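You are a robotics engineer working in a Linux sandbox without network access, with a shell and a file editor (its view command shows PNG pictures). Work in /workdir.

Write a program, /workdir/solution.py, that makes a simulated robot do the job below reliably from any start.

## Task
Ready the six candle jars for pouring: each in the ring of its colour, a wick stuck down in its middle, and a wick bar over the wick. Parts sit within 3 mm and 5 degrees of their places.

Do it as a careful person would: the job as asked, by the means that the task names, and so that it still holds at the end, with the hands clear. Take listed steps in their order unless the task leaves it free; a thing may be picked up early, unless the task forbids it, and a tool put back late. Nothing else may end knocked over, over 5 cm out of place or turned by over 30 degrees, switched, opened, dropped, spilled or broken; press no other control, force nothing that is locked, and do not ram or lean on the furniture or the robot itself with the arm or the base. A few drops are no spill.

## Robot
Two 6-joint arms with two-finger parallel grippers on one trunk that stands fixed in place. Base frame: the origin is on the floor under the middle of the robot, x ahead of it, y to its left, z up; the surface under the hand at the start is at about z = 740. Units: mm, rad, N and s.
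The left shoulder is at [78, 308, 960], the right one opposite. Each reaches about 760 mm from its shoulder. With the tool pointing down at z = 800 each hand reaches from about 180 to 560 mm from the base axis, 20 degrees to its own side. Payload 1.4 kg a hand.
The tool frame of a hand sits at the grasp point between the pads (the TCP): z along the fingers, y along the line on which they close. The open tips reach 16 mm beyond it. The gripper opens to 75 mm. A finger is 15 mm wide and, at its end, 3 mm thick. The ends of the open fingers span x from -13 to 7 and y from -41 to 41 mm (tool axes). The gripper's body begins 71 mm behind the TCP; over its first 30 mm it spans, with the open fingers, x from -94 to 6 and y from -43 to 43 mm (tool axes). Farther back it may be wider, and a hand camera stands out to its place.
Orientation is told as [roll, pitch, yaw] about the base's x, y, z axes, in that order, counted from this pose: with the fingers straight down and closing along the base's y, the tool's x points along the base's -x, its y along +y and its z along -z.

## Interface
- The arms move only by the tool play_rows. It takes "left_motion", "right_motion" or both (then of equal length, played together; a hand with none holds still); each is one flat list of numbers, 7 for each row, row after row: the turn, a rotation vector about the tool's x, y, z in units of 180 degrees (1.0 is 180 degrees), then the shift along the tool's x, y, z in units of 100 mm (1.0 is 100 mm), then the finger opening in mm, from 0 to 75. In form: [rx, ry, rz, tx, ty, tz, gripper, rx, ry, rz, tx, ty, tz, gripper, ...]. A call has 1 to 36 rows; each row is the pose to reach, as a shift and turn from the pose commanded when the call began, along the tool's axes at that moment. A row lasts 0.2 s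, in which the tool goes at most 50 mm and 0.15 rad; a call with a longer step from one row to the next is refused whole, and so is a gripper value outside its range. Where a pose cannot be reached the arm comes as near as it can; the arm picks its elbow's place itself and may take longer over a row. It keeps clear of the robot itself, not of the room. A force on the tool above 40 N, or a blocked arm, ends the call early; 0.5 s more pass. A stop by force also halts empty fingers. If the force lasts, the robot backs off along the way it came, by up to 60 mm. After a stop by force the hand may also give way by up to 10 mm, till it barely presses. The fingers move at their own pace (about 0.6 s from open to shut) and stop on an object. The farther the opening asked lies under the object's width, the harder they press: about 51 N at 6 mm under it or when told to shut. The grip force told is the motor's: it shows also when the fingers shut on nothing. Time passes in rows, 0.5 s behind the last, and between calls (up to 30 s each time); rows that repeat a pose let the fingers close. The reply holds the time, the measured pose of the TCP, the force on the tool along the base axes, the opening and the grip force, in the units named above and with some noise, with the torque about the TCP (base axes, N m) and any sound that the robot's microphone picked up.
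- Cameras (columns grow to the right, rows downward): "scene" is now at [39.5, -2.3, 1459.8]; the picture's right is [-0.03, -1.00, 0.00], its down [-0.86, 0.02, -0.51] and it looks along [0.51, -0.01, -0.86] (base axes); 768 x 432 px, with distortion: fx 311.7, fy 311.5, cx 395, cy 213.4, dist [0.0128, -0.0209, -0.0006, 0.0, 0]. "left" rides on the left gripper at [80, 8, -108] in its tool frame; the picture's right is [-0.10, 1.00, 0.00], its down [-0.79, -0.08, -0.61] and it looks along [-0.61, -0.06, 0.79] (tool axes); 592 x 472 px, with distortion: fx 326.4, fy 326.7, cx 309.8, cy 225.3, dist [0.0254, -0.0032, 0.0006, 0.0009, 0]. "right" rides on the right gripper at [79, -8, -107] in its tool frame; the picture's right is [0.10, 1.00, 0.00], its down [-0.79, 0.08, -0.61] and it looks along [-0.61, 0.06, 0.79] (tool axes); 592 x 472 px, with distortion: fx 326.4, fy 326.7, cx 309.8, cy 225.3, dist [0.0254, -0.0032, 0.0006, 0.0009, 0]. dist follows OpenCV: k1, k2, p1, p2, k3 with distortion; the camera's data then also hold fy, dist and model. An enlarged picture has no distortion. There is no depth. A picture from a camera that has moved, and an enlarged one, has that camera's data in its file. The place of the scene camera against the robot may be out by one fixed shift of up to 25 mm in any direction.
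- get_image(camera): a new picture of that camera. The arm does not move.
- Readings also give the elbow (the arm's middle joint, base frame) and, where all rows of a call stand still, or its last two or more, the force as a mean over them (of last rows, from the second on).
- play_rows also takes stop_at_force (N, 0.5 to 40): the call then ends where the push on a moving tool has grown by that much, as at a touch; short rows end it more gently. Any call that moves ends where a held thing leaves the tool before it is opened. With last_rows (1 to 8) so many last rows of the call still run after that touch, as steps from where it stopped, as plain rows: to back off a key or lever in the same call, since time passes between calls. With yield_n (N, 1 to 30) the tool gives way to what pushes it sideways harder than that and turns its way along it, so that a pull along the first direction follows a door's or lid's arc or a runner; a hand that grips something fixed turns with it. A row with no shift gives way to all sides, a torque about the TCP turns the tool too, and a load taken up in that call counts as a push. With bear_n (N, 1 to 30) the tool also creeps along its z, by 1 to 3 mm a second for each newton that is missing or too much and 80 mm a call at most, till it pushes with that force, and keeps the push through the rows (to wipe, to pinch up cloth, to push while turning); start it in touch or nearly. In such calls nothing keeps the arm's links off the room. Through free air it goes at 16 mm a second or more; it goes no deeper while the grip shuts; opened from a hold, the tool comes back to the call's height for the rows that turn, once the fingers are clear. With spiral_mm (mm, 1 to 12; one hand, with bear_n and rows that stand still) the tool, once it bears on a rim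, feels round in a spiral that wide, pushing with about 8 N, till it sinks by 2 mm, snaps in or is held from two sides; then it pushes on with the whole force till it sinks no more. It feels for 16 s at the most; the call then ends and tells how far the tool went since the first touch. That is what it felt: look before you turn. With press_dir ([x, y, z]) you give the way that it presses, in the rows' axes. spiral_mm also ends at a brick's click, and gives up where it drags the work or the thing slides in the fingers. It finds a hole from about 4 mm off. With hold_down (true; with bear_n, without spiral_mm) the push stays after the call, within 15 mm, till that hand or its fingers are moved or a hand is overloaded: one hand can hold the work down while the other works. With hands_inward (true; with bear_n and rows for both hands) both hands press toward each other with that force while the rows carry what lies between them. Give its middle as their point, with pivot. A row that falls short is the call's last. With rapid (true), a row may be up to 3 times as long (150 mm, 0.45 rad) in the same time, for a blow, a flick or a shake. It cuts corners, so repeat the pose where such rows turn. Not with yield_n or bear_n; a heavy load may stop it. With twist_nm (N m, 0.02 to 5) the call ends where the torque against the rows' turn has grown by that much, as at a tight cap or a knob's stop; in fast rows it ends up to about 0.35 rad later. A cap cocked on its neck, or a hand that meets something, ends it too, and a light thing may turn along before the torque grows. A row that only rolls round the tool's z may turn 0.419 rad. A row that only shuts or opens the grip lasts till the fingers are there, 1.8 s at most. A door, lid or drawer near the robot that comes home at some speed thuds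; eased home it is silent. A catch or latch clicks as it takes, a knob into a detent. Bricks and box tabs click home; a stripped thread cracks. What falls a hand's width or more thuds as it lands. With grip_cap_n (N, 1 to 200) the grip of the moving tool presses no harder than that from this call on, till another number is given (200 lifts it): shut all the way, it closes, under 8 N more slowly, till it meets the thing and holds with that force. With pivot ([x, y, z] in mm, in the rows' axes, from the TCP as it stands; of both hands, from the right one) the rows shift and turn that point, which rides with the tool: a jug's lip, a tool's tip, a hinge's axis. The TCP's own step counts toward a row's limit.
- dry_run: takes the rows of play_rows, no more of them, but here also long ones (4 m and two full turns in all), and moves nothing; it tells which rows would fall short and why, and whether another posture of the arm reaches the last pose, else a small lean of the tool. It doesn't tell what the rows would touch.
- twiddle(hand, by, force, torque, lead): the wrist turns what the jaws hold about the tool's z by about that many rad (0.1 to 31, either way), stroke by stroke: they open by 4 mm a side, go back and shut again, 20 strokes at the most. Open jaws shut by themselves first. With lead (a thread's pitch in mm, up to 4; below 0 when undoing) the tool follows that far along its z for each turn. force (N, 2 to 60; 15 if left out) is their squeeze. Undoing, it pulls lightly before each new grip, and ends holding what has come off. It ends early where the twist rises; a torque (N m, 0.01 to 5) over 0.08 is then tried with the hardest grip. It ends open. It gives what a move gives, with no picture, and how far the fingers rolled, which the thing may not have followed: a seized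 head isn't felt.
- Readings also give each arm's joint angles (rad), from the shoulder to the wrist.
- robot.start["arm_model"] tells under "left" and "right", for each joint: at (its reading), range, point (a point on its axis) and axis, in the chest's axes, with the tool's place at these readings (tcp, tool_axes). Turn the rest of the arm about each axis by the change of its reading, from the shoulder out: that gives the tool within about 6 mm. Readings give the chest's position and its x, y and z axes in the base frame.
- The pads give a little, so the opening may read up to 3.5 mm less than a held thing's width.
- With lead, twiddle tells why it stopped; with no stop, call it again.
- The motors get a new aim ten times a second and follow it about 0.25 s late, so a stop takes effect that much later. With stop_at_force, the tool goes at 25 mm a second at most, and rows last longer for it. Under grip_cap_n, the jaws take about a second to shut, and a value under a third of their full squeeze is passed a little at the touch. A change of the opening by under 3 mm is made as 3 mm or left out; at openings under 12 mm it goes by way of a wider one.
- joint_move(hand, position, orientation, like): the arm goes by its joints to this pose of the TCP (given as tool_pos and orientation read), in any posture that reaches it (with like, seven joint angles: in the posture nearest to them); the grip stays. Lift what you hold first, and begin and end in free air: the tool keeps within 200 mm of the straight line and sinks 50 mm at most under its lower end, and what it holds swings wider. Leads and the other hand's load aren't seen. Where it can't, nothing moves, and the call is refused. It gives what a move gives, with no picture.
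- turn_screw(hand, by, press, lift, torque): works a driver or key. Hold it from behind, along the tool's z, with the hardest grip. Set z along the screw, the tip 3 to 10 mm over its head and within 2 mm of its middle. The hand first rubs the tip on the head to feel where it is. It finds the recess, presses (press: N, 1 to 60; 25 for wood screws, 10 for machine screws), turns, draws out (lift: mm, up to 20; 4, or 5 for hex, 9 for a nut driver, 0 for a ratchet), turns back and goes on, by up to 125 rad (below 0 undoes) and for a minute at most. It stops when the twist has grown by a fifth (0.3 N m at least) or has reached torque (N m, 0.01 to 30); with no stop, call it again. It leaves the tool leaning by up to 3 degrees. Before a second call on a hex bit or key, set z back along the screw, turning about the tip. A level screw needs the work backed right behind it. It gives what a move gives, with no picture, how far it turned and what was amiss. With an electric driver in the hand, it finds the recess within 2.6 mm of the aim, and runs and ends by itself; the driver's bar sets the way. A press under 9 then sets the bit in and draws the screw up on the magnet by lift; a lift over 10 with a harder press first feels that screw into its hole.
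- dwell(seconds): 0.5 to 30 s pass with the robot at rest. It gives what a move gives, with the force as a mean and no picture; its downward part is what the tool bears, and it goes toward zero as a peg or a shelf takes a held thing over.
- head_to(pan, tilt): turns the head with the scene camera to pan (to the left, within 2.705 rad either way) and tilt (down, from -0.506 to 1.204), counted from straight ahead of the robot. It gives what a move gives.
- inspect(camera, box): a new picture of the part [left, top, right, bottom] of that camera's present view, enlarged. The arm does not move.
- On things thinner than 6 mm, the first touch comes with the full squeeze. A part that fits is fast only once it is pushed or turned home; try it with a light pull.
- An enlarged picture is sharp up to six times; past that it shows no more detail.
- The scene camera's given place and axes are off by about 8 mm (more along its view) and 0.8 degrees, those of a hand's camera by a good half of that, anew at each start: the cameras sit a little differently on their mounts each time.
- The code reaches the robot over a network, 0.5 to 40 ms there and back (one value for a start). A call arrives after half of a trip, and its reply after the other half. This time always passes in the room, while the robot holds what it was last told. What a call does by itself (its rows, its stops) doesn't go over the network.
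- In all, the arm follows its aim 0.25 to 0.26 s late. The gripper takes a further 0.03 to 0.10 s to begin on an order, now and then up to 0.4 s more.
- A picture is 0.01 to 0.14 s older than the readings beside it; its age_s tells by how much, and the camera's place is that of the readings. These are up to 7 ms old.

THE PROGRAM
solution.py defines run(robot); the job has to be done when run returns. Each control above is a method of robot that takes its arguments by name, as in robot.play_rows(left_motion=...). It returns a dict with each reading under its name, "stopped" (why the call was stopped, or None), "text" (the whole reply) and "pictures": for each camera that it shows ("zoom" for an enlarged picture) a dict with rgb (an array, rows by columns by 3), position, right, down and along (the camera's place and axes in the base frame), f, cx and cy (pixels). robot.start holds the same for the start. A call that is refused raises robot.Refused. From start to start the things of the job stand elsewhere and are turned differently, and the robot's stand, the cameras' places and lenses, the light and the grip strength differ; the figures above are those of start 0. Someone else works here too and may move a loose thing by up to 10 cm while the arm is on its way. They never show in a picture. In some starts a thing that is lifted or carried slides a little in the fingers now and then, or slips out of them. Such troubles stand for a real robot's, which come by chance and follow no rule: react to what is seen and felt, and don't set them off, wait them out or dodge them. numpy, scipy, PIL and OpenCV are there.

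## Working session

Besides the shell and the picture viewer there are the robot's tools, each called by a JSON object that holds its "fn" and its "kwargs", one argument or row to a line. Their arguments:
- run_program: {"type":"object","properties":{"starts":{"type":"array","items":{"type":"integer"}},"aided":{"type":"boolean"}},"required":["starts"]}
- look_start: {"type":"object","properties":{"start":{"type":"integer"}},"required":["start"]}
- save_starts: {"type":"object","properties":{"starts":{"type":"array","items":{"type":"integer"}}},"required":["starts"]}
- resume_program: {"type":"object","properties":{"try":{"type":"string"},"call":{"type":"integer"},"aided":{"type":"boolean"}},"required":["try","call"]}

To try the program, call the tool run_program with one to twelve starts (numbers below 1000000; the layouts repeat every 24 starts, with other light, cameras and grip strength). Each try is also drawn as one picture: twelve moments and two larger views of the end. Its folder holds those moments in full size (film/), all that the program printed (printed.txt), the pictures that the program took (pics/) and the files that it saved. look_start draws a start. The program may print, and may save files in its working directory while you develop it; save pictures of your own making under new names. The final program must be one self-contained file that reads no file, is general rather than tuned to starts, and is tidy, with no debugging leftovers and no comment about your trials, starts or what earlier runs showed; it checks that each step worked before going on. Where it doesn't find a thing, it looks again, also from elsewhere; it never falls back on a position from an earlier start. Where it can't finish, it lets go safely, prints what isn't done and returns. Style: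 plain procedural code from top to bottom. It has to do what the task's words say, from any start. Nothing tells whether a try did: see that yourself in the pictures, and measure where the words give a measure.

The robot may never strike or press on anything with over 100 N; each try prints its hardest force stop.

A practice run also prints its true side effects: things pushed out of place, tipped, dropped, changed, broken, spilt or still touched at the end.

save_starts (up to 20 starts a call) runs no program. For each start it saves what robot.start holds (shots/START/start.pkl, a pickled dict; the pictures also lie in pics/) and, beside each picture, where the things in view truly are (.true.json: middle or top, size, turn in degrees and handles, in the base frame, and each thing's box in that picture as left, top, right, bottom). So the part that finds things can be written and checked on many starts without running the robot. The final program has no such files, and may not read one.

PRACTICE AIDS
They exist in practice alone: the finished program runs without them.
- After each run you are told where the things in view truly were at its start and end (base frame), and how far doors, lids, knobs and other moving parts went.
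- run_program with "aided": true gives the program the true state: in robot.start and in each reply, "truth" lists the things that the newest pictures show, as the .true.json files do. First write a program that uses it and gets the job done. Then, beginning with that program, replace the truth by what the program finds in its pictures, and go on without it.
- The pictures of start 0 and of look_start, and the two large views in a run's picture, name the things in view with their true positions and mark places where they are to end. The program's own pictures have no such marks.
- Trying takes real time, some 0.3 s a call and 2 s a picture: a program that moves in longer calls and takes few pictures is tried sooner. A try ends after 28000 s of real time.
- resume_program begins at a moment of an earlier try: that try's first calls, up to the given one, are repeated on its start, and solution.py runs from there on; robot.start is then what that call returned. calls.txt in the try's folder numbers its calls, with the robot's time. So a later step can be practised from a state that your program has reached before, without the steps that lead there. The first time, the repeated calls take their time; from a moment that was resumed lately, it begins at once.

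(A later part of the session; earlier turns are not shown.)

```bash
cd /workdir && ls && wc -l src/* && cat src/a_geom.py src/b_shapes.py
```

```text
an1.py
an2.py
an3.py
base.py
build.py
dev.py
devrun.py
devtools.py
exp1.py
exp2.py
exp3.py
exp4.py
exp5.py
exp6.py
exp7.py
exp8.py
exp9.py
kin.py
mont.py
pics
runs
shots
solution.py
src
start0
t0.py
t1.py
t10.py
t11.py
t12.py
t13.py
t14.py
t15.py
t16.py
t2.py
t3.py
t4.py
t5.py
t6.py
t7.py
t8.py
t9.py
tools.py
v
  158 src/a_geom.py
  175 src/b_shapes.py
  172 src/c_vision.py
  249 src/d_arm.py
  275 src/e_scene.py
  187 src/f_plan.py
  239 src/g_hands.py
   93 src/h_job.py
 1548 total
"""Ready six candle jars: jars into their rings, wicks into the jars, bars over the wicks.

Units are mm, rad and N. A pose is a 4 x 4 matrix. The world is the robot's base frame, tied to
the ring board: both arms and the scene camera are calibrated against its rings.
"""
from functools import lru_cache
from types import SimpleNamespace

import cv2
import numpy as np
from scipy.optimize import least_squares
from scipy.spatial import ConvexHull
from scipy.spatial.transform import Rotation

# ---------------------------------------------------------------- geometry

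DEG = np.pi / 180
EX, EY, EZ = np.eye(3)


def rx(a):
    c, s = np.cos(a), np.sin(a)
    return np.array([[1, 0, 0], [0, c, -s], [0, s, c]])


def ry(a):
    c, s = np.cos(a), np.sin(a)
    return np.array([[c, 0, s], [0, 1, 0], [-s, 0, c]])


def rz(a):
    c, s = np.cos(a), np.sin(a)
    return np.array([[c, -s, 0], [s, c, 0], [0, 0, 1]])


def rot(vector):
    return cv2.Rodrigues(np.asarray(vector, float))[0]


def rotvec(R):
    return Rotation.from_matrix(R).as_rotvec()


def pose(p=(0, 0, 0), R=np.eye(3)):
    T = np.eye(4)
    T[:3, :3], T[:3, 3] = R, p
    return T


def inv(T):
    return pose(-T[:3, :3].T @ T[:3, 3], T[:3, :3].T)


def apply(T, points):
    return np.asarray(points) @ T[:3, :3].T + T[:3, 3]


def nudged(T, step):
    """T shifted by step[:3] and turned about its own origin by step[3:], both in outer axes."""
    return pose(T[:3, 3] + step[:3], rot(step[3:]) @ T[:3, :3])


def shifted(T, shift):
    return pose(T[:3, 3] + shift, T[:3, :3])


def step_to(A, B):
    """The step for which nudged(A, step) is B."""
    return np.r_[B[:3, 3] - A[:3, 3], rotvec(B[:3, :3] @ A[:3, :3].T)]


def unit(v):
    return v / (np.linalg.norm(v, axis=-1, keepdims=True) + 1e-12)


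def wrap(angle, period=2 * np.pi):
    return (angle + period / 2) % period - period / 2


def heading(v):
    return np.arctan2(v[1], v[0])


def lean(T):
    """Angle between a thing's own z and the vertical."""
    return np.arccos(np.clip(T[2, 2], -1, 1))


# ---------------------------------------------------------------- the arm's kinematics
# Joints: yaw, shoulder, elbow, wrist pitch, wrist swing, roll. With all at 0 the tool points down.

SIDE = {"left": 1, "right": -1}
DOWN = np.diag([-1.0, 1.0, -1.0])
UPPER_ARM, FOREARM, WRIST = 264.0, np.array([245.0, 0, 60]), 74.0
TO_TCP = np.array([-44, 0, -166.3])
STRAIGHT = -np.arctan2(FOREARM[0], FOREARM[2])
Q_MIN = np.array([-2.5, -1.5, STRAIGHT + 0.12, -3.05, -1.48, -2.01])
Q_MAX = np.array([2.5, 2.0, 1.42, -0.07, 1.48, 2.01])


def shoulder(hand):
    return np.array([60.0, 300.0 * SIDE[hand], 960.0])


def chain(hand, q):
    """The tool's pose, and a point on and the direction of each joint's axis."""
    R0 = rz(q[0])
    R1 = R0 @ ry(q[1])
    R2 = R1 @ ry(q[2])
    R3 = R2 @ ry(q[3])
    R4 = R3 @ rx(q[4])
    R5 = R4 @ rz(q[5])
    points = np.cumsum([shoulder(hand), 20 * R0[:, 0], UPPER_ARM * R1[:, 2], R2 @ FOREARM,
                        -WRIST * R3[:, 2], np.zeros(3)], axis=0)
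    axes = np.array([EZ, R0[:, 1], R0[:, 1], R0[:, 1], R3[:, 0], R4[:, 2]])
    return pose(points[5] + R5 @ TO_TCP, R5 @ DOWN), points, axes


def forward(hand, q):
    return chain(hand, q)[0]


def inverse(hand, T):
    """Joint angles for a tool pose; out of reach, the elbow comes out straight."""
    R = T[:3, :3] @ DOWN
    w = T[:3, 3] - R @ TO_TCP - shoulder(hand)
    yaw = heading(w)
    M = rz(-yaw) @ R
    pitch = np.arctan2(M[0, 2], M[2, 2])
    r = np.hypot(w[0], w[1]) - 20 + WRIST * np.sin(pitch)
    z = w[2] + WRIST * np.cos(pitch)
    fore = np.linalg.norm(FOREARM)
    bend = np.arccos(np.clip((r * r + z * z - UPPER_ARM ** 2 - fore ** 2) / (2 * UPPER_ARM * fore), -1, 1))
    lift = np.arctan2(r, z) - np.arctan2(fore * np.sin(bend), UPPER_ARM + fore * np.cos(bend))
    elbow = bend + STRAIGHT
    return np.array([yaw, lift, elbow, pitch - lift - elbow, -np.arcsin(np.clip(M[1, 2], -1, 1)),
                     np.arctan2(M[1, 0], M[1, 1])])


def within_limits(q, margin=0.0):
    return bool(np.all(q > Q_MIN + margin) and np.all(q < Q_MAX - margin))


def tool_axes(yaw, tilt, roll=0.0):
    """Fingers tilted from straight down toward the heading yaw, the camera on the low side."""
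    return rz(yaw) @ rx(roll) @ ry(-tilt) @ DOWN


def gravity_torque(hand, q):
    """What the arm's own weight loads each joint with, in N m."""
    T, points, axes = chain(hand, q)
    centres = np.vstack([(points[1:4] + points[2:5]) / 2, points[4], apply(T, [-40, 0, -100])])
    mass = np.array([1.47, 0.98, 0.47, 0.4, 0.6])
    carried = np.arange(1, 6) >= np.arange(6)[:, None]
    lever = ((centres - points[:, None]) * (mass * carried)[..., None]).sum(1)
    return -9.81e-3 * (axes[:, 0] * lever[:, 1] - axes[:, 1] * lever[:, 0])


# ---------------------------------------------------------------- shapes
# A part's origin is the middle of its underside, the board's and the card's the middle of its top.

TABLE = 740.0
BOARD_HALF, BOARD_TOP = np.array([95.0, 140.0]), 760.0
CARD_HALF, CARD_TOP = np.array([95.0, 55.0]), 745.0
RINGS = np.array([[x, y, 0] for x in (46.0, -46.0) for y in (92.0, 0.0, -92.0)])
RING_OUTER, POCKET_RADIUS, POCKET_DEPTH = 37.0, 29.0, 8.0
JAR_RADIUS, JAR_BORE, JAR_HEIGHT, JAR_FLOOR = 28.0, 25.0, 60.0, 6.0
TAB_RADIUS, TAB_HEIGHT, WICK_RADIUS, WICK_HEIGHT = 10.0, 1.5, 1.4, 88.0
BAR_HALF, BAR_HEIGHT, BOSS_HALF, BOSS_HEIGHT = np.array([38.0, 8.5]), 14.0, np.array([22.0, 8.5]), 4.0
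SLOT_HALF = np.array([8.0, 3.5])
JAR_FLANK, JAR_FOOT = (26.9, 27.8), 26.0


def circle(radius, z, count):
    a = (np.arange(count) + 0.5) * 2 * np.pi / count
    return np.c_[radius * np.cos(a), radius * np.sin(a), np.full(count, z)]


def prism(radius, low, high, count=16):
    return np.vstack([circle(radius, low, count), circle(radius, high, count)])


def block(half, low, high):
    return np.array([[x * half[0], y * half[1], z] for x in (-1, 1) for y in (-1, 1) for z in (low, high)])


# The corners of each shape's convex pieces.
PIECES = {
    "jar": [prism(JAR_RADIUS, 0, JAR_HEIGHT, 24)],
    "wick": [prism(TAB_RADIUS, 0, TAB_HEIGHT, 12), prism(WICK_RADIUS, 0, WICK_HEIGHT, 4)],
    "bar": [block(BAR_HALF, BOSS_HEIGHT, BAR_HEIGHT), block(BOSS_HALF, 0, BOSS_HEIGHT)],
}


def hand_pieces(hand, width):
    """Both fingers, the gripper's body, its motor, the camera's stalk and the camera, in tool axes."""
    profile = [(6, 16, 2.5), (-3, 15, 2.5), (6, 0, 5), (-18, 0, 5), (6, -64, 26), (-60, -44, 12), (-80, -64, 12)]
    fingers = [np.array([[x, side * (width / 2 + t), z] for x, z, thick in profile for t in (0, thick)])
               for side in (-1, 1)]
    y = 8 * SIDE[hand]
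    camera = np.array([[x, y + t, z] for x, z in ((100, -124), (86, -106), (66, -120), (84, -138)) for t in (-14, 14)])
    return fingers + [block((50, 43), -95, -58) + [-44, 0, 0], prism(30, -190, -93, 8) + [-44, 0, 0],
                      block((45, 10), -132, -116) + [30, y, 0], camera]


def skin(pieces, spacing):
    """Points all over the faces of convex pieces."""
    points = []
    for corners in pieces:
        for a, b, c in corners[ConvexHull(corners).simplices]:
            count = int(max(np.linalg.norm([b - a, c - a, c - b], axis=1)) / spacing) + 1
            i, j = np.triu_indices(count + 1)
            points.append(a + np.outer(count - j, b - a) / count + np.outer(i, c - a) / count)
    points = np.vstack(list(pieces) + points)
    return points[np.unique(np.round(points / spacing), axis=0, return_index=True)[1]]


@lru_cache(None)
def part_skin(kind):
    return skin(PIECES[kind], 5.0)


@lru_cache(None)
def hand_skin(hand, width):
    """Points on the fingers, and on the rest of the hand."""
    pieces = hand_pieces(hand, width)
    return skin(pieces[:2], 4.0), skin(pieces[2:], 6.0)


def round_edge(radius, z, up, outward, eye, count):
    """Points and tangents of the circle between a flat face (up: +-1) and a round one (outward: +-1)."""
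    points, radial = circle(radius, z, count), circle(1, 0, count)
    view = unit(eye - points)
    seen = (up * view[:, 2] > 0.03) | ((outward > 0) & ((radial * view).sum(1) > 0.1))
    return points[seen], np.cross(EZ, radial)[seen]


def straight_edge(a, b, spacing=3.0):
    count = max(3, int(np.linalg.norm(b - a) / spacing))
    return a + np.outer((np.arange(count) + 1) / (count + 1), b - a), np.tile(unit(b - a), (count, 1))


def flanks(radii, low, high, eye, spacing=3.0):
    """The two lines along which a round body stands out against its background."""
    spread = np.arccos(min(1.0, radii[1] / np.hypot(eye[0], eye[1])))
    sides = [rz(heading(eye) + side * spread)[:, 0] for side in (-1, 1)]
    return [straight_edge(radii[0] * side + low * EZ, radii[1] * side + high * EZ, spacing) for side in sides]


def wick_tip(eye):
    """The rounded upper end of a wick."""
    centre = (WICK_HEIGHT - WICK_RADIUS) * EZ
    across = unit(np.cross(EZ, eye))
    up = unit(np.cross(eye - centre, across))
    a = np.linspace(-0.5, 0.5, 5)[:, None]
    return centre + WICK_RADIUS * (np.cos(a) * up + np.sin(a) * across), np.cos(a) * across - np.sin(a) * up


def block_edges(half, low, high, eye, top_only=False):
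    corners = block(half, low, high)
    facing = [[eye[k] < corners[0, k] - 3, eye[k] > corners[7, k] + 3] for k in range(3)]
    edges = []
    for i in range(8):
        bits = (i >> 2, i >> 1 & 1, i & 1)
        for k in range(3):
            if not bits[k] and any(facing[m][bits[m]] for m in range(3) if m != k):
                if not top_only or (bits[2] and facing[2][1]):
                    edges.append(straight_edge(corners[i], corners[i + (4 >> k)], min(3.0, half[0] / 3)))
    return edges


def outline(kind, eye):
    """Points and tangents of the edges that a shape shows to an eye, all in the shape's own axes."""
    if kind == "jar":
        edges = [round_edge(JAR_RADIUS, JAR_HEIGHT, 1, 1, eye, 48), round_edge(JAR_BORE, JAR_HEIGHT, 1, -1, eye, 48),
                 round_edge(JAR_FOOT, 0, -1, 1, eye, 36)] + flanks(JAR_FLANK, 0, JAR_HEIGHT, eye)
    elif kind == "wick":
        edges = [round_edge(TAB_RADIUS, TAB_HEIGHT / 2, np.sign(eye[2]), 1, eye, 32)]
        edges += flanks((WICK_RADIUS, WICK_RADIUS), 10, WICK_HEIGHT - 2, eye) + [wick_tip(eye)]
    elif kind == "wick end":
        edges = flanks((WICK_RADIUS, WICK_RADIUS), WICK_HEIGHT - 22, WICK_HEIGHT - 2, eye, 1.5) + [wick_tip(eye)]
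    elif kind == "bar":
        edges = block_edges(BAR_HALF, BOSS_HEIGHT, BAR_HEIGHT, eye) + block_edges(SLOT_HALF, 0, BAR_HEIGHT, eye, True)
    elif kind == "card":
        edges = block_edges(CARD_HALF, TABLE - CARD_TOP, 0, eye, True)
    elif kind == "ring":
        edges = [round_edge(RING_OUTER, 0, 1, -1, eye, 48), round_edge(POCKET_RADIUS, 0, 1, -1, eye, 48)]
    else:
        rings = [(middle, outline("ring", eye - middle)) for middle in RINGS]
        edges = [(points[::2] + middle, tangents[::2]) for middle, (points, tangents) in rings]
    return np.vstack([e[0] for e in edges]), np.vstack([e[1] for e in edges])



# Obstacles are upright columns. Their footprint is what lies within thickness of the line that runs
# round a rectangle at the distance radius: a box, a disc or a ring.

def column(T, top, half=(0, 0), thickness=0.0, radius=0.0):
    return [T[0, 3], T[1, 3], heading(T[:3, 0]), half[0], half[1], thickness, radius, top]


def plan_distances(columns, points):
    """Seen from above, how far each point (across) is from each column (down)."""
    x, y, yaw, half_x, half_y, thickness, radius, _ = np.array(columns).T[..., None]
    dx, dy, c, s = points[:, 0] - x, points[:, 1] - y, np.cos(yaw), np.sin(yaw)
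    u, v = np.maximum(np.abs(c * dx + s * dy) - half_x, 0), np.maximum(np.abs(c * dy - s * dx) - half_y, 0)
    return np.maximum(np.abs(np.sqrt(u * u + v * v) - radius) - thickness, 0)


def clearance(columns, points, enough=20.0):
    """The least distance of these points from the columns, up to enough."""
    columns, centre = np.array(columns), points.mean(0)
    spread = np.linalg.norm(points[:, :2] - centre[:2], axis=1).max()
    near = (plan_distances(columns, centre[None])[:, 0] < spread + enough) & (columns[:, -1] > points[:, 2].min() - enough)
    if not near.any():
        return enough
    columns = columns[near]
    points = points[points[:, 2] < columns[:, -1].max() + enough]
    above = np.maximum(points[:, 2] - columns[:, -1:], 0)
    return min(enough, np.sqrt(np.min(plan_distances(columns, points) ** 2 + above ** 2)))


def columns_of(kind, T):
    """A part as obstacles."""
    z = T[2, 3]
    if kind == "jar" and lean(T) < 5 * DEG:
        return [column(T, z + JAR_HEIGHT, thickness=(JAR_RADIUS - JAR_BORE) / 2, radius=(JAR_RADIUS + JAR_BORE) / 2)]
    if kind == "wick" and lean(T) < 5 * DEG:
        return [column(T, z + TAB_HEIGHT, thickness=TAB_RADIUS), column(T, z + WICK_HEIGHT, thickness=WICK_RADIUS)]
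    corners = apply(T, np.vstack(PIECES[kind]))
    centre, size, turn = cv2.minAreaRect(corners[:, :2].astype(np.float32))
    return [column(pose([*centre, 0], rz(turn * DEG)), corners[:, 2].max(), np.array(size) / 2)]
```

```bash
cd /workdir && cat src/c_vision.py src/d_arm.py
```

```text
# ---------------------------------------------------------------- pictures and edge fitting

def make_view(picture):
    """A picture with its camera, and its edges as double-angle vectors of at most unit length."""
    axes = Rotation.from_matrix(np.array([picture[k] for k in ("right", "down", "along")], float).T).as_matrix()
    rgb = cv2.GaussianBlur(np.asarray(picture["rgb"], np.float32), (0, 0), 0.7)
    gx, gy = (cv2.Scharr(rgb, -1, dx, 1 - dx) / 32 for dx in (1, 0))
    edges = np.dstack([(gx * gx - gy * gy).sum(2), 2 * (gx * gy).sum(2)])
    power = np.hypot(edges[..., 0], edges[..., 1])
    noise = 6 * np.median(power) + 4
    edges /= (cv2.dilate(power, np.ones((3, 3))) + noise)[..., None]
    return SimpleNamespace(
        given=pose(picture["position"], axes), camera=pose(picture["position"], axes), rgb=rgb, edges=edges,
        noise=np.sqrt(noise), masked=np.zeros(power.shape, np.uint8), dist=picture.get("dist"),
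        focal=np.array([picture["f"], picture.get("fy") or picture["f"]]), middle=np.array([picture["cx"], picture["cy"]]))


def project(view, points):
    v = (points - view.camera[:3, 3]) @ view.camera[:3, :3]
    n = v[..., :2] / np.maximum(v[..., 2:], 5.0)
    if view.dist is not None:
        k1, k2, p1, p2 = view.dist[:4]
        x, y = np.clip(n[..., 0], -1.5, 1.5), np.clip(n[..., 1], -1.5, 1.5)
        r2 = x * x + y * y
        n = n * (1 + k1 * r2 + k2 * r2 * r2)[..., None] + np.stack(
            [2 * p1 * x * y + p2 * (r2 + 2 * x * x), p1 * (r2 + 2 * y * y) + 2 * p2 * x * y], -1)
    return n * view.focal + view.middle


def sample(image, pixels):
    """The image at an array of pixel positions; zero outside it."""
    grid = np.asarray(pixels, np.float32)
    values = cv2.remap(image, grid.reshape(-1, grid.shape[-2], 2), None, cv2.INTER_LINEAR)
    return values.reshape(grid.shape[:-1] + image.shape[2:])


def cover(view, pieces, margin=3):
    """Mask of the picture's pixels that these convex pieces cover."""
    mask = np.zeros(view.masked.shape, np.uint8)
    for corners in pieces:
        if ((corners - view.camera[:3, 3]) @ view.camera[:3, 2]).min() > 10:
            hull = cv2.convexHull(np.clip(project(view, corners), -4000, 4000).astype(np.int32))
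            cv2.fillConvexPoly(mask, hull, 1)
    return cv2.dilate(mask, np.ones((2 * margin + 1,) * 2, np.uint8))


def visible_outline(view, kind, T, hidden):
    """The outline in the shape's own axes, without what is off the picture or hidden."""
    points, tangents = outline(kind, apply(inv(T), view.camera[:3, 3]))
    if len(points) == 0:
        return points, tangents
    free = cv2.copyMakeBorder(1 - hidden[4:-4, 4:-4], 4, 4, 4, 4, cv2.BORDER_CONSTANT).astype(np.float32)
    seen = sample(free, project(view, apply(T, points))) > 0.5
    return points[seen], tangents[seen]


def image_outline(view, points, tangents):
    """Pixels and unit normals of an outline."""
    pixels = project(view, points)
    along = unit(project(view, points + 0.3 * tangents) - pixels)
    return pixels, along[..., ::-1] * [1, -1]


def shift_rates(view, points, normals, T, spread):
    """How many pixels each edge point moves across its edge for each column of spread."""
    pixels = project(view, points)
    moves = spread[:3].T[:, None] + np.cross(spread[3:].T[:, None], points - T[:3, 3])
    return (((project(view, points + 1e-3 * moves) - pixels) * normals).sum(-1) * 1e3).T


def search(view, kind, T, spread, hidden):
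    """Coarse to fine, the w for which the outline at nudged(T, spread @ w) lies best on edges."""
    rng, size = np.random.default_rng(0), spread.shape[1]
    local, local_tangents = visible_outline(view, kind, T, np.zeros_like(hidden))
    if len(local) < 12:
        return np.zeros(size)
    keep = rng.permutation(len(local))[:140]
    arms, tangents = local[keep] @ T[:3, :3].T, local_tangents[keep] @ T[:3, :3].T
    rates = shift_rates(view, arms + T[:3, 3], image_outline(view, arms + T[:3, 3], tangents)[1], T, spread)
    metric = rates.T @ rates / len(rates)
    reach = np.sqrt(np.clip(np.linalg.eigvalsh(metric), 0, None))
    blur = 1.0
    while np.prod(np.maximum(1, 2.5 * reach / blur)) > 1500:
        blur *= 1.3
    edges = view.edges * (1 - hidden[..., None])
    w = np.vstack([np.zeros(size), rng.uniform(-2.2, 2.2, (1500, size))])
    while True:
        steps = w @ spread.T
        turns = Rotation.from_rotvec(steps[:, 3:]).as_matrix().transpose(0, 2, 1)
        pixels, n = image_outline(view, arms @ turns + (T[:3, 3] + steps[:, :3])[:, None], tangents @ turns)
        found = sample(cv2.GaussianBlur(edges, (0, 0), blur) * max(1.0, blur / 1.2), pixels)
        score = (found[..., 0] * (n[..., 0] ** 2 - n[..., 1] ** 2) + found[..., 1] * 2 * n[..., 0] * n[..., 1]).mean(1)
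        w = w[np.argsort(0.004 * (w * w).sum(1) - score)[:25]]
        if blur < 0.8:
            return w[0]
        jitter = np.linalg.cholesky(np.linalg.inv(4 * np.eye(size) + metric / blur ** 2))
        w = np.vstack([w, np.repeat(w, 24, axis=0) + rng.normal(0, 0.8, (600, size)) @ jitter.T])
        blur *= 0.65


def edge_offsets(view, pixels, normals, reach):
    """How far along each normal the nearest clear edge lies, in pixels; NaN where there is none."""
    s = np.arange(-reach - 1, reach + 1.01, 0.25)
    line = pixels[:, None] + normals[:, None] * s[:, None]
    colours = sample(view.rgb, line)
    slope = np.linalg.norm(colours[:, 4:] - colours[:, :-4], axis=2)
    s, found = s[2:-2], sample(view.edges, line)[:, 2:-2]
    double = np.c_[normals[:, 0] ** 2 - normals[:, 1] ** 2, 2 * normals[:, 0] * normals[:, 1]]
    aligned = (found * double[:, None]).sum(2) > 0.3
    peak = aligned[:, 2:-2] & (slope[:, 2:-2] >= np.max([slope[:, k:k + len(s) - 4] for k in range(5)], axis=0))
    merit = np.where(peak, np.sqrt(slope[:, 2:-2]) / (1 + (s[2:-2] / reach) ** 2), 0)
    best, rows = merit.argmax(1) + 2, np.arange(len(pixels))
    weight = np.clip(slope - 0.7 * slope[rows, best][:, None], 0, None) * (np.abs(s - s[best][:, None]) < 1.1) + 1e-9
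    return np.where(merit.max(1) > 0, (weight * s).sum(1) / weight.sum(1), np.nan)


def fit(view, kind, T, spread, hidden=None):
    """Fits a shape to the picture's edges, near T.

    The columns of spread are the steps by which it may be off. The result has the pose, the number
    of edge points in view, the share of them that lie on an edge, and the fit's information matrix.
    """
    hidden = view.masked if hidden is None else view.masked | hidden
    w = search(view, kind, T, spread, hidden)
    near = np.clip(0.65 * view.focal[0] / np.linalg.norm((T - view.camera)[:3, 3]), 1.0, 1.6)
    for reach in (3.0, 2.0, 1.5, 1.5, 1.5):
        at = nudged(T, spread @ w)
        local, tangents = visible_outline(view, kind, at, hidden)
        if len(local) < 12:
            return SimpleNamespace(pose=T, count=0, support=0.0, information=np.zeros((6, 6)))
        points = apply(at, local)
        pixels, normals = image_outline(view, points, tangents @ at[:3, :3].T)
        offsets = np.nan_to_num(edge_offsets(view, pixels, normals, reach), nan=99.0)
        weight = (offsets < 9) / (1 + (offsets / (0.4 * reach)) ** 2)
        rates = shift_rates(view, points, normals, at, np.eye(6))
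        information = rates.T @ (rates * weight[:, None])
        pull = spread.T @ rates.T @ (weight * offsets) - w
        w = w + np.linalg.solve(spread.T @ information @ spread + np.eye(len(w)), pull)
    return SimpleNamespace(pose=nudged(T, spread @ w), count=len(local), support=np.mean(np.abs(offsets) < near),
                           information=information)


def leeway(shift, turn=0.0, axes=np.eye(3)):
    """A spread for fit: how far a pose may be off along and about three axes."""
    sizes = np.r_[np.broadcast_to(shift, 3), np.broadcast_to(turn, 3)]
    return (np.kron(np.eye(2), axes) * sizes)[:, sizes > 0]


def scan(view, kind, turns, places):
    """How well a shape's outline lies on the picture's edges, for each of many turns (down) and places (across)."""
    edges, scores = cv2.GaussianBlur(view.edges, (0, 0), 1.2), np.zeros((len(turns), len(places)))
    size = 0.3 * (view.camera[2, 3] - TABLE)
    tiles = np.floor(places[:, 0] / size) * 1000 + np.floor(places[:, 1] / size)
    for tile in np.unique(tiles):
        part = places[tiles == tile]
        for k, R in enumerate(turns):
            T = pose(part.mean(0), R)
            local, tangents = outline(kind, apply(inv(T), view.camera[:3, 3]))
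            skip = max(1, len(local) // 50)
            arms = local[::skip] @ R.T
            n = image_outline(view, arms + T[:3, 3], tangents[::skip] @ R.T)[1]
            double = np.c_[n[:, 0] ** 2 - n[:, 1] ** 2, 2 * n[:, 0] * n[:, 1]].ravel() / len(n)
            found = sample(edges, project(view, part[:, None] + arms))
            scores[k, tiles == tile] = found.reshape(len(part), -1) @ double
    return scores


def grid(low, high, spacing, z):
    x, y = np.meshgrid(np.arange(low[0], high[0], spacing), np.arange(low[1], high[1], spacing))
    return np.c_[x.ravel(), y.ravel(), np.full(x.size, z)]


# ---------------------------------------------------------------- the arms
# An arm's calibration holds, in this order: shift and turn of its base, five joint offsets,
# four joints' sag for each N m, shift and turn of its camera.

USUAL_CALIBRATION = np.r_[np.zeros(4), -0.8 * DEG, np.zeros(6), 0.4e-3, 1.0e-3, 6e-3, 23e-3, np.zeros(6)]
CALIBRATION_SCATTER = np.r_[25, 25, 8, 0.5 * DEG, 0.7 * DEG, [1.2 * DEG] * 3, [3 * DEG] * 3,
                            0.4e-3, 0.7e-3, 4e-3, 10e-3, 4, 4, 8, [0.35 * DEG] * 3]
YAW_PLAY = 0.15 * DEG
FRICTION = np.array([4, 14, 9, 6, 7, 6]) * 1e-3  # how far a sliding joint trails its command
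JITTER = np.array([3, 4, 5, 3.5, 2.3, 2.5]) * 1e-3  # how far from its mark a joint comes to rest
USUAL_BIAS = np.array([0, 1, -4, 1, 0, 0]) * 1e-3  # command less reading at which a joint bears no friction
STIFFNESS = np.array([80, 80, 80, 10, 10, 10.0])  # N m / rad
OPEN = 75.0


class Trouble(Exception):
    """A step did not work out; the scene has to be looked at anew."""


def make_arm(robot, hand):
    arm = SimpleNamespace(robot=robot, hand=hand, calibration=USUAL_CALIBRATION.copy(), sightings=[], slack=0.0,
                          q=None, command=None, grip=OPEN, bias=None, hold=None)
    take_readings(arm, robot.start)
    return arm


def take_readings(arm, reply):
    """The joint angles are told coarsely; the finely told place of the tool sharpens them."""
    a, side = reply[arm.hand + "_joint angles"], SIDE[arm.hand]
    q = np.array([-side * a[0], a[1], a[3] - np.pi / 2, a[4] - np.pi / 2, side * (a[5] - np.pi / 2), side * a[6]])
    T, origins, axes = chain(arm.hand, q)
    q += np.linalg.pinv(np.cross(axes, T[:3, 3] - origins).T) @ (reply[arm.hand + "_tool_pos"] - T[:3, 3])
    if arm.q is not None:
        arm.slack = np.clip(arm.slack + q[0] - arm.q[0], -YAW_PLAY, YAW_PLAY)
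    arm.q, arm.width, arm.force = q, reply[arm.hand + "_width"], np.array(reply[arm.hand + "_wrist_force"])


def joint_errors(hand, q, calibration, slack):
    return np.r_[-slack, calibration[6:11]] + np.r_[0, calibration[11:15], 0] * gravity_torque(hand, q)


def base_error(hand, calibration):
    return nudged(pose(shoulder(hand)), calibration[:6]) @ pose(-shoulder(hand))


def true_pose(hand, q, calibration, slack):
    return base_error(hand, calibration) @ forward(hand, q + joint_errors(hand, q, calibration, slack))


def tool_pose(arm, q=None):
    """Where the tool truly is at these readings, or now."""
    return true_pose(arm.hand, arm.q if q is None else q, arm.calibration, arm.slack)


def joints_for(arm, T):
    """The readings at which the tool truly is at T."""
    q = inverse(arm.hand, inv(base_error(arm.hand, arm.calibration)) @ T)
    return q - joint_errors(arm.hand, q, arm.calibration, arm.slack) if q[2] > STRAIGHT else np.r_[q[:2], -np.pi, q[3:]]


def synchronise(arm):
    """Rows count from the last command; this makes that command known by going to where the arm is."""
    arm.command, arm.bias = np.clip(arm.q, Q_MIN + [0, 0, 0.1, 0, 0, 0], Q_MAX), USUAL_BIAS.copy()
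    T = forward(arm.hand, arm.command)
    angles = Rotation.from_matrix(T[:3, :3] @ DOWN).as_euler("xyz")
    take_readings(arm, arm.robot.joint_move(hand=arm.hand, position=T[:3, 3].tolist(), orientation=angles.tolist()))


def play(arm, commands, **options):
    """Plays joint commands, one for each row."""
    for first in range(0, len(commands), 36):
        start, rows = inv(forward(arm.hand, arm.command)), []
        for q in commands[first:first + 36]:
            arm.command = np.clip(q, Q_MIN - 0.02, Q_MAX + 0.02)
            T = start @ forward(arm.hand, arm.command)
            rows += [*(rotvec(T[:3, :3]) / np.pi), *(T[:3, 3] / 100), arm.grip]
        reply = arm.robot.play_rows(**{arm.hand + "_motion": [float(v) for v in rows]}, **options)
        take_readings(arm, reply)
        LOG.append(("play", arm.hand, reply["time_s"], arm.command.copy(), arm.q.copy(), arm.force, arm.width, reply["stopped"], {k:v for k,v in reply.items() if k in ("text","truth")}))  # DEV
        if reply["stopped"]:
            synchronise(arm)
            raise Trouble("the arm was stopped: %s" % reply["stopped"])


def eased(hand, path, pace):
    """Rows along a joint path that start and end softly; pace is the share of the top speed."""
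    path = np.array(path)
    fine = np.vstack([np.linspace(a, b, 6, endpoint=False) for a, b in zip(path, path[1:])] + [path[-1:]])
    poses = [forward(hand, q) for q in fine]
    steps = np.array([step_to(a, b) for a, b in zip(poses, poses[1:])])
    cost = np.maximum(np.linalg.norm(steps[:, :3], axis=1) / 46, np.linalg.norm(steps[:, 3:], axis=1) / 0.138)
    along = np.r_[0, np.cumsum(cost + 1e-9)]
    count = int(np.ceil(along[-1] / pace + min(2, 3 * along[-1])))
    speed = np.minimum(1, np.minimum(np.arange(count) + 1, count - np.arange(count)) / 3)
    marks = np.cumsum(speed) / speed.sum() * along[-1]
    return list(np.array([np.interp(marks, along, fine[:, j]) for j in range(6)]).T)


def follow(arm, legs, pace=1.0, free=True):
    """Moves along joint paths. Moving joints are led by their friction, the others are left at ease."""
    rows, command, last, way = [], arm.command, arm.q, np.zeros(6)
    for leg in legs:
        path = [command]
        for q in leg:
            moves = np.abs(q - last) > 1.5e-3
            way, last = np.where(moves, np.sign(q - last), way), np.where(moves, q, last)
            command = q + arm.bias + way * FRICTION
            path.append(command)
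        rows += eased(arm.hand, path, pace)
    play(arm, rows)
    if free:
        arm.bias += np.abs(way) * np.clip(0.35 * (last - arm.q), -4e-3, 4e-3)


def straight(arm, A, B):
    """Joint path along the straight line between two tool poses."""
    step = step_to(A, B)
    count = int(max(np.linalg.norm(step[:3]) / 15, np.linalg.norm(step[3:]) / 0.15)) + 1
    return [joints_for(arm, nudged(A, step * (k + 1) / count)) for k in range(count)]


def set_grip(arm, width, **options):
    arm.grip = float(width)
    play(arm, [arm.command] * 2, **options)


def point_rates(arm, point):
    """How a point that rides with the tool moves for each joint's turn, one column a joint."""
    T, origins, axes = chain(arm.hand, arm.q + joint_errors(arm.hand, arm.q, arm.calibration, arm.slack))
    return base_error(arm.hand, arm.calibration)[:3, :3] @ np.cross(axes, apply(T, point) - origins).T


def trim(arm, point, goal, gauge, joints=(1, 3, 4), tries=8, free=True):
    """Moves as few joints as need be till each entry of gauge @ (goal - point) is within 1.

    The joints stick and slip, so each try ends a little off by chance; the first good one is kept.
    """
    for attempt in range(tries + 1):
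        error = gauge @ (goal - apply(tool_pose(arm), point))
        if np.abs(error).max() < 1 + 0.06 * attempt or attempt == tries:
            return np.abs(error).max()
        options = []
        for subset in range(1, 2 ** len(joints)):
            used = [j for k, j in enumerate(joints) if subset >> k & 1]
            rates = gauge @ point_rates(arm, point)[:, used]
            change = np.linalg.solve(rates.T @ rates + 200 * np.eye(len(used)), rates.T @ error)
            miss = np.sum((rates @ change - error) ** 2) + np.sum((rates * JITTER[used]) ** 2) / 2
            options.append((miss + 200 * change @ change, used, change))
        _, used, change = min(options, key=lambda option: option[0])
        q = arm.q.copy()
        q[used] += np.sign(change) * np.clip(np.abs(change), 3e-3, 0.08)
        follow(arm, [[q]], 0.4, free)


def aim(arm, point, goal, tolerance, free=True):
    """Sets the wrist so that the point will meet its goal when the arm sinks by its shoulder alone."""
    arc = point_rates(arm, point)[:, 1]
    return trim(arm, point, goal, np.c_[np.eye(2), -arc[:2] / arc[2]] / tolerance, (3, 4), free=free)


def sink(arm, point, z, free=False):
    """Lowers a point to a height by the shoulder alone, the steadiest way that the arm can move."""
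    q = arm.q.copy()
    q[1] += (z - apply(tool_pose(arm), point)[2]) / point_rates(arm, point)[2, 1]
    if q[1] > arm.q[1] + 2e-3:
        follow(arm, [[q]], 0.2, free)


def glide(arm, point, goal, free=False):
    """A short straight move of a point, by shoulder and wrist."""
    q, joints = arm.q.copy(), [1, 3, 4]
    q[joints] += np.linalg.solve(point_rates(arm, point)[:, joints], goal - apply(tool_pose(arm), point))
    follow(arm, [[q]], 0.2, free)


def parked(arm):
    """The posture in which an arm is clear of the table and out of the scene camera's view."""
    return np.array([0.25 * SIDE[arm.hand], -0.38, 0.0, -0.15, 0, 0])


def camera_pose(arm, sighting, calibration):
    mount = sighting.mount @ nudged(pose(), calibration[15:])
    return true_pose(arm.hand, sighting.q, calibration, sighting.slack) @ mount


def look(arm):
    """A view from the hand's camera, with the hand itself masked."""
    reply = arm.robot.get_image(camera=arm.hand)
    picture = reply["pictures"][arm.hand]
    view = make_view(picture)
    view.sighting = SimpleNamespace(q=arm.q, slack=arm.slack, mount=inv(forward(arm.hand, arm.q)) @ view.given)
    view.camera, view.tool = camera_pose(arm, view.sighting, arm.calibration), tool_pose(arm)
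    view.masked = cover(view, [apply(view.tool, piece) for piece in hand_pieces(arm.hand, arm.width)[:3]])
    log_view(view, ("look", arm.hand, pack(picture), vars(view.sighting).copy(), view.camera, view.tool, arm.width, reply.get('truth')))  # DEV
    return view


def calibrate(arm, board):
    """Fits the arm's calibration to all its sightings of the board."""
    def residuals(x):
        calibration = USUAL_CALIBRATION + x * CALIBRATION_SCATTER
        seen = [s.weight @ step_to(board, camera_pose(arm, s, calibration) @ s.board) for s in arm.sightings]
        return np.concatenate(seen + [x])

    result = least_squares(residuals, (arm.calibration - USUAL_CALIBRATION) / CALIBRATION_SCATTER, max_nfev=6)
    arm.calibration = USUAL_CALIBRATION + result.x * CALIBRATION_SCATTER
    return result.fun[:6 * len(arm.sightings)].reshape(-1, 6)


def swivel(view, T, shift, turn):
    """The leeway of a thing in a view whose camera may be shifted and turned."""
    spread = leeway(shift, turn)
    spread[:3, 3:] = np.cross(spread[3:, 3:].T, T[:3, 3] - view.camera[:3, 3]).T
    return spread


def board_viewpoints(arm, board, count):
    """Joint angles, as unlike each other as can be, from which the hand's camera sees the board."""
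    rng, found = np.random.default_rng(1), []
    for _ in range(1200):
        aim = apply(board, rng.uniform(-1, 1, 3) * [25, 60, 0])
        yaw = heading(aim - shoulder(arm.hand)) + rng.uniform(-85, 85) * DEG
        R = tool_axes(yaw, rng.uniform(0, 45) * DEG, rng.uniform(-12, 12) * DEG)
        T = pose(aim - R @ ([80, 0, -107] + rng.uniform(220, 340) * unit(np.array([-0.3, 0, 1]))), R)
        q = joints_for(arm, T)
        if within_limits(q, 0.12) and 900 < T[2, 3] and T[0, 3] < 600:
            found.append(q)
    found = np.array(found)
    scaled = (found - found.mean(0)) / found.std(0)
    chosen = [np.argmin((scaled ** 2).sum(1))]
    while len(chosen) < count:
        chosen.append(np.argmax(np.linalg.norm(scaled[:, None] - scaled[chosen], axis=2).min(1)))
    return sorted(found[chosen], key=lambda q: q[5])


def calibrate_arm(arm, board):
    for q in board_viewpoints(arm, board, 10):
        follow(arm, [[q]])
        view = look(arm)
        seen = fit(view, "board", board, swivel(view, board, 8.0, (3 if len(arm.sightings) < 2 else 1.5) * DEG))
        if seen.count > 130 and seen.support > 0.75:
            scatter = np.linalg.inv(seen.information) + np.diag([0.3] * 3 + [0.05 * DEG] * 3) ** 2
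            view.sighting.board = inv(view.camera) @ seen.pose
            view.sighting.weight = np.linalg.inv(np.linalg.cholesky(scatter))
            arm.sightings.append(view.sighting)
            calibrate(arm, board)
    follow(arm, [[parked(arm)]])
```

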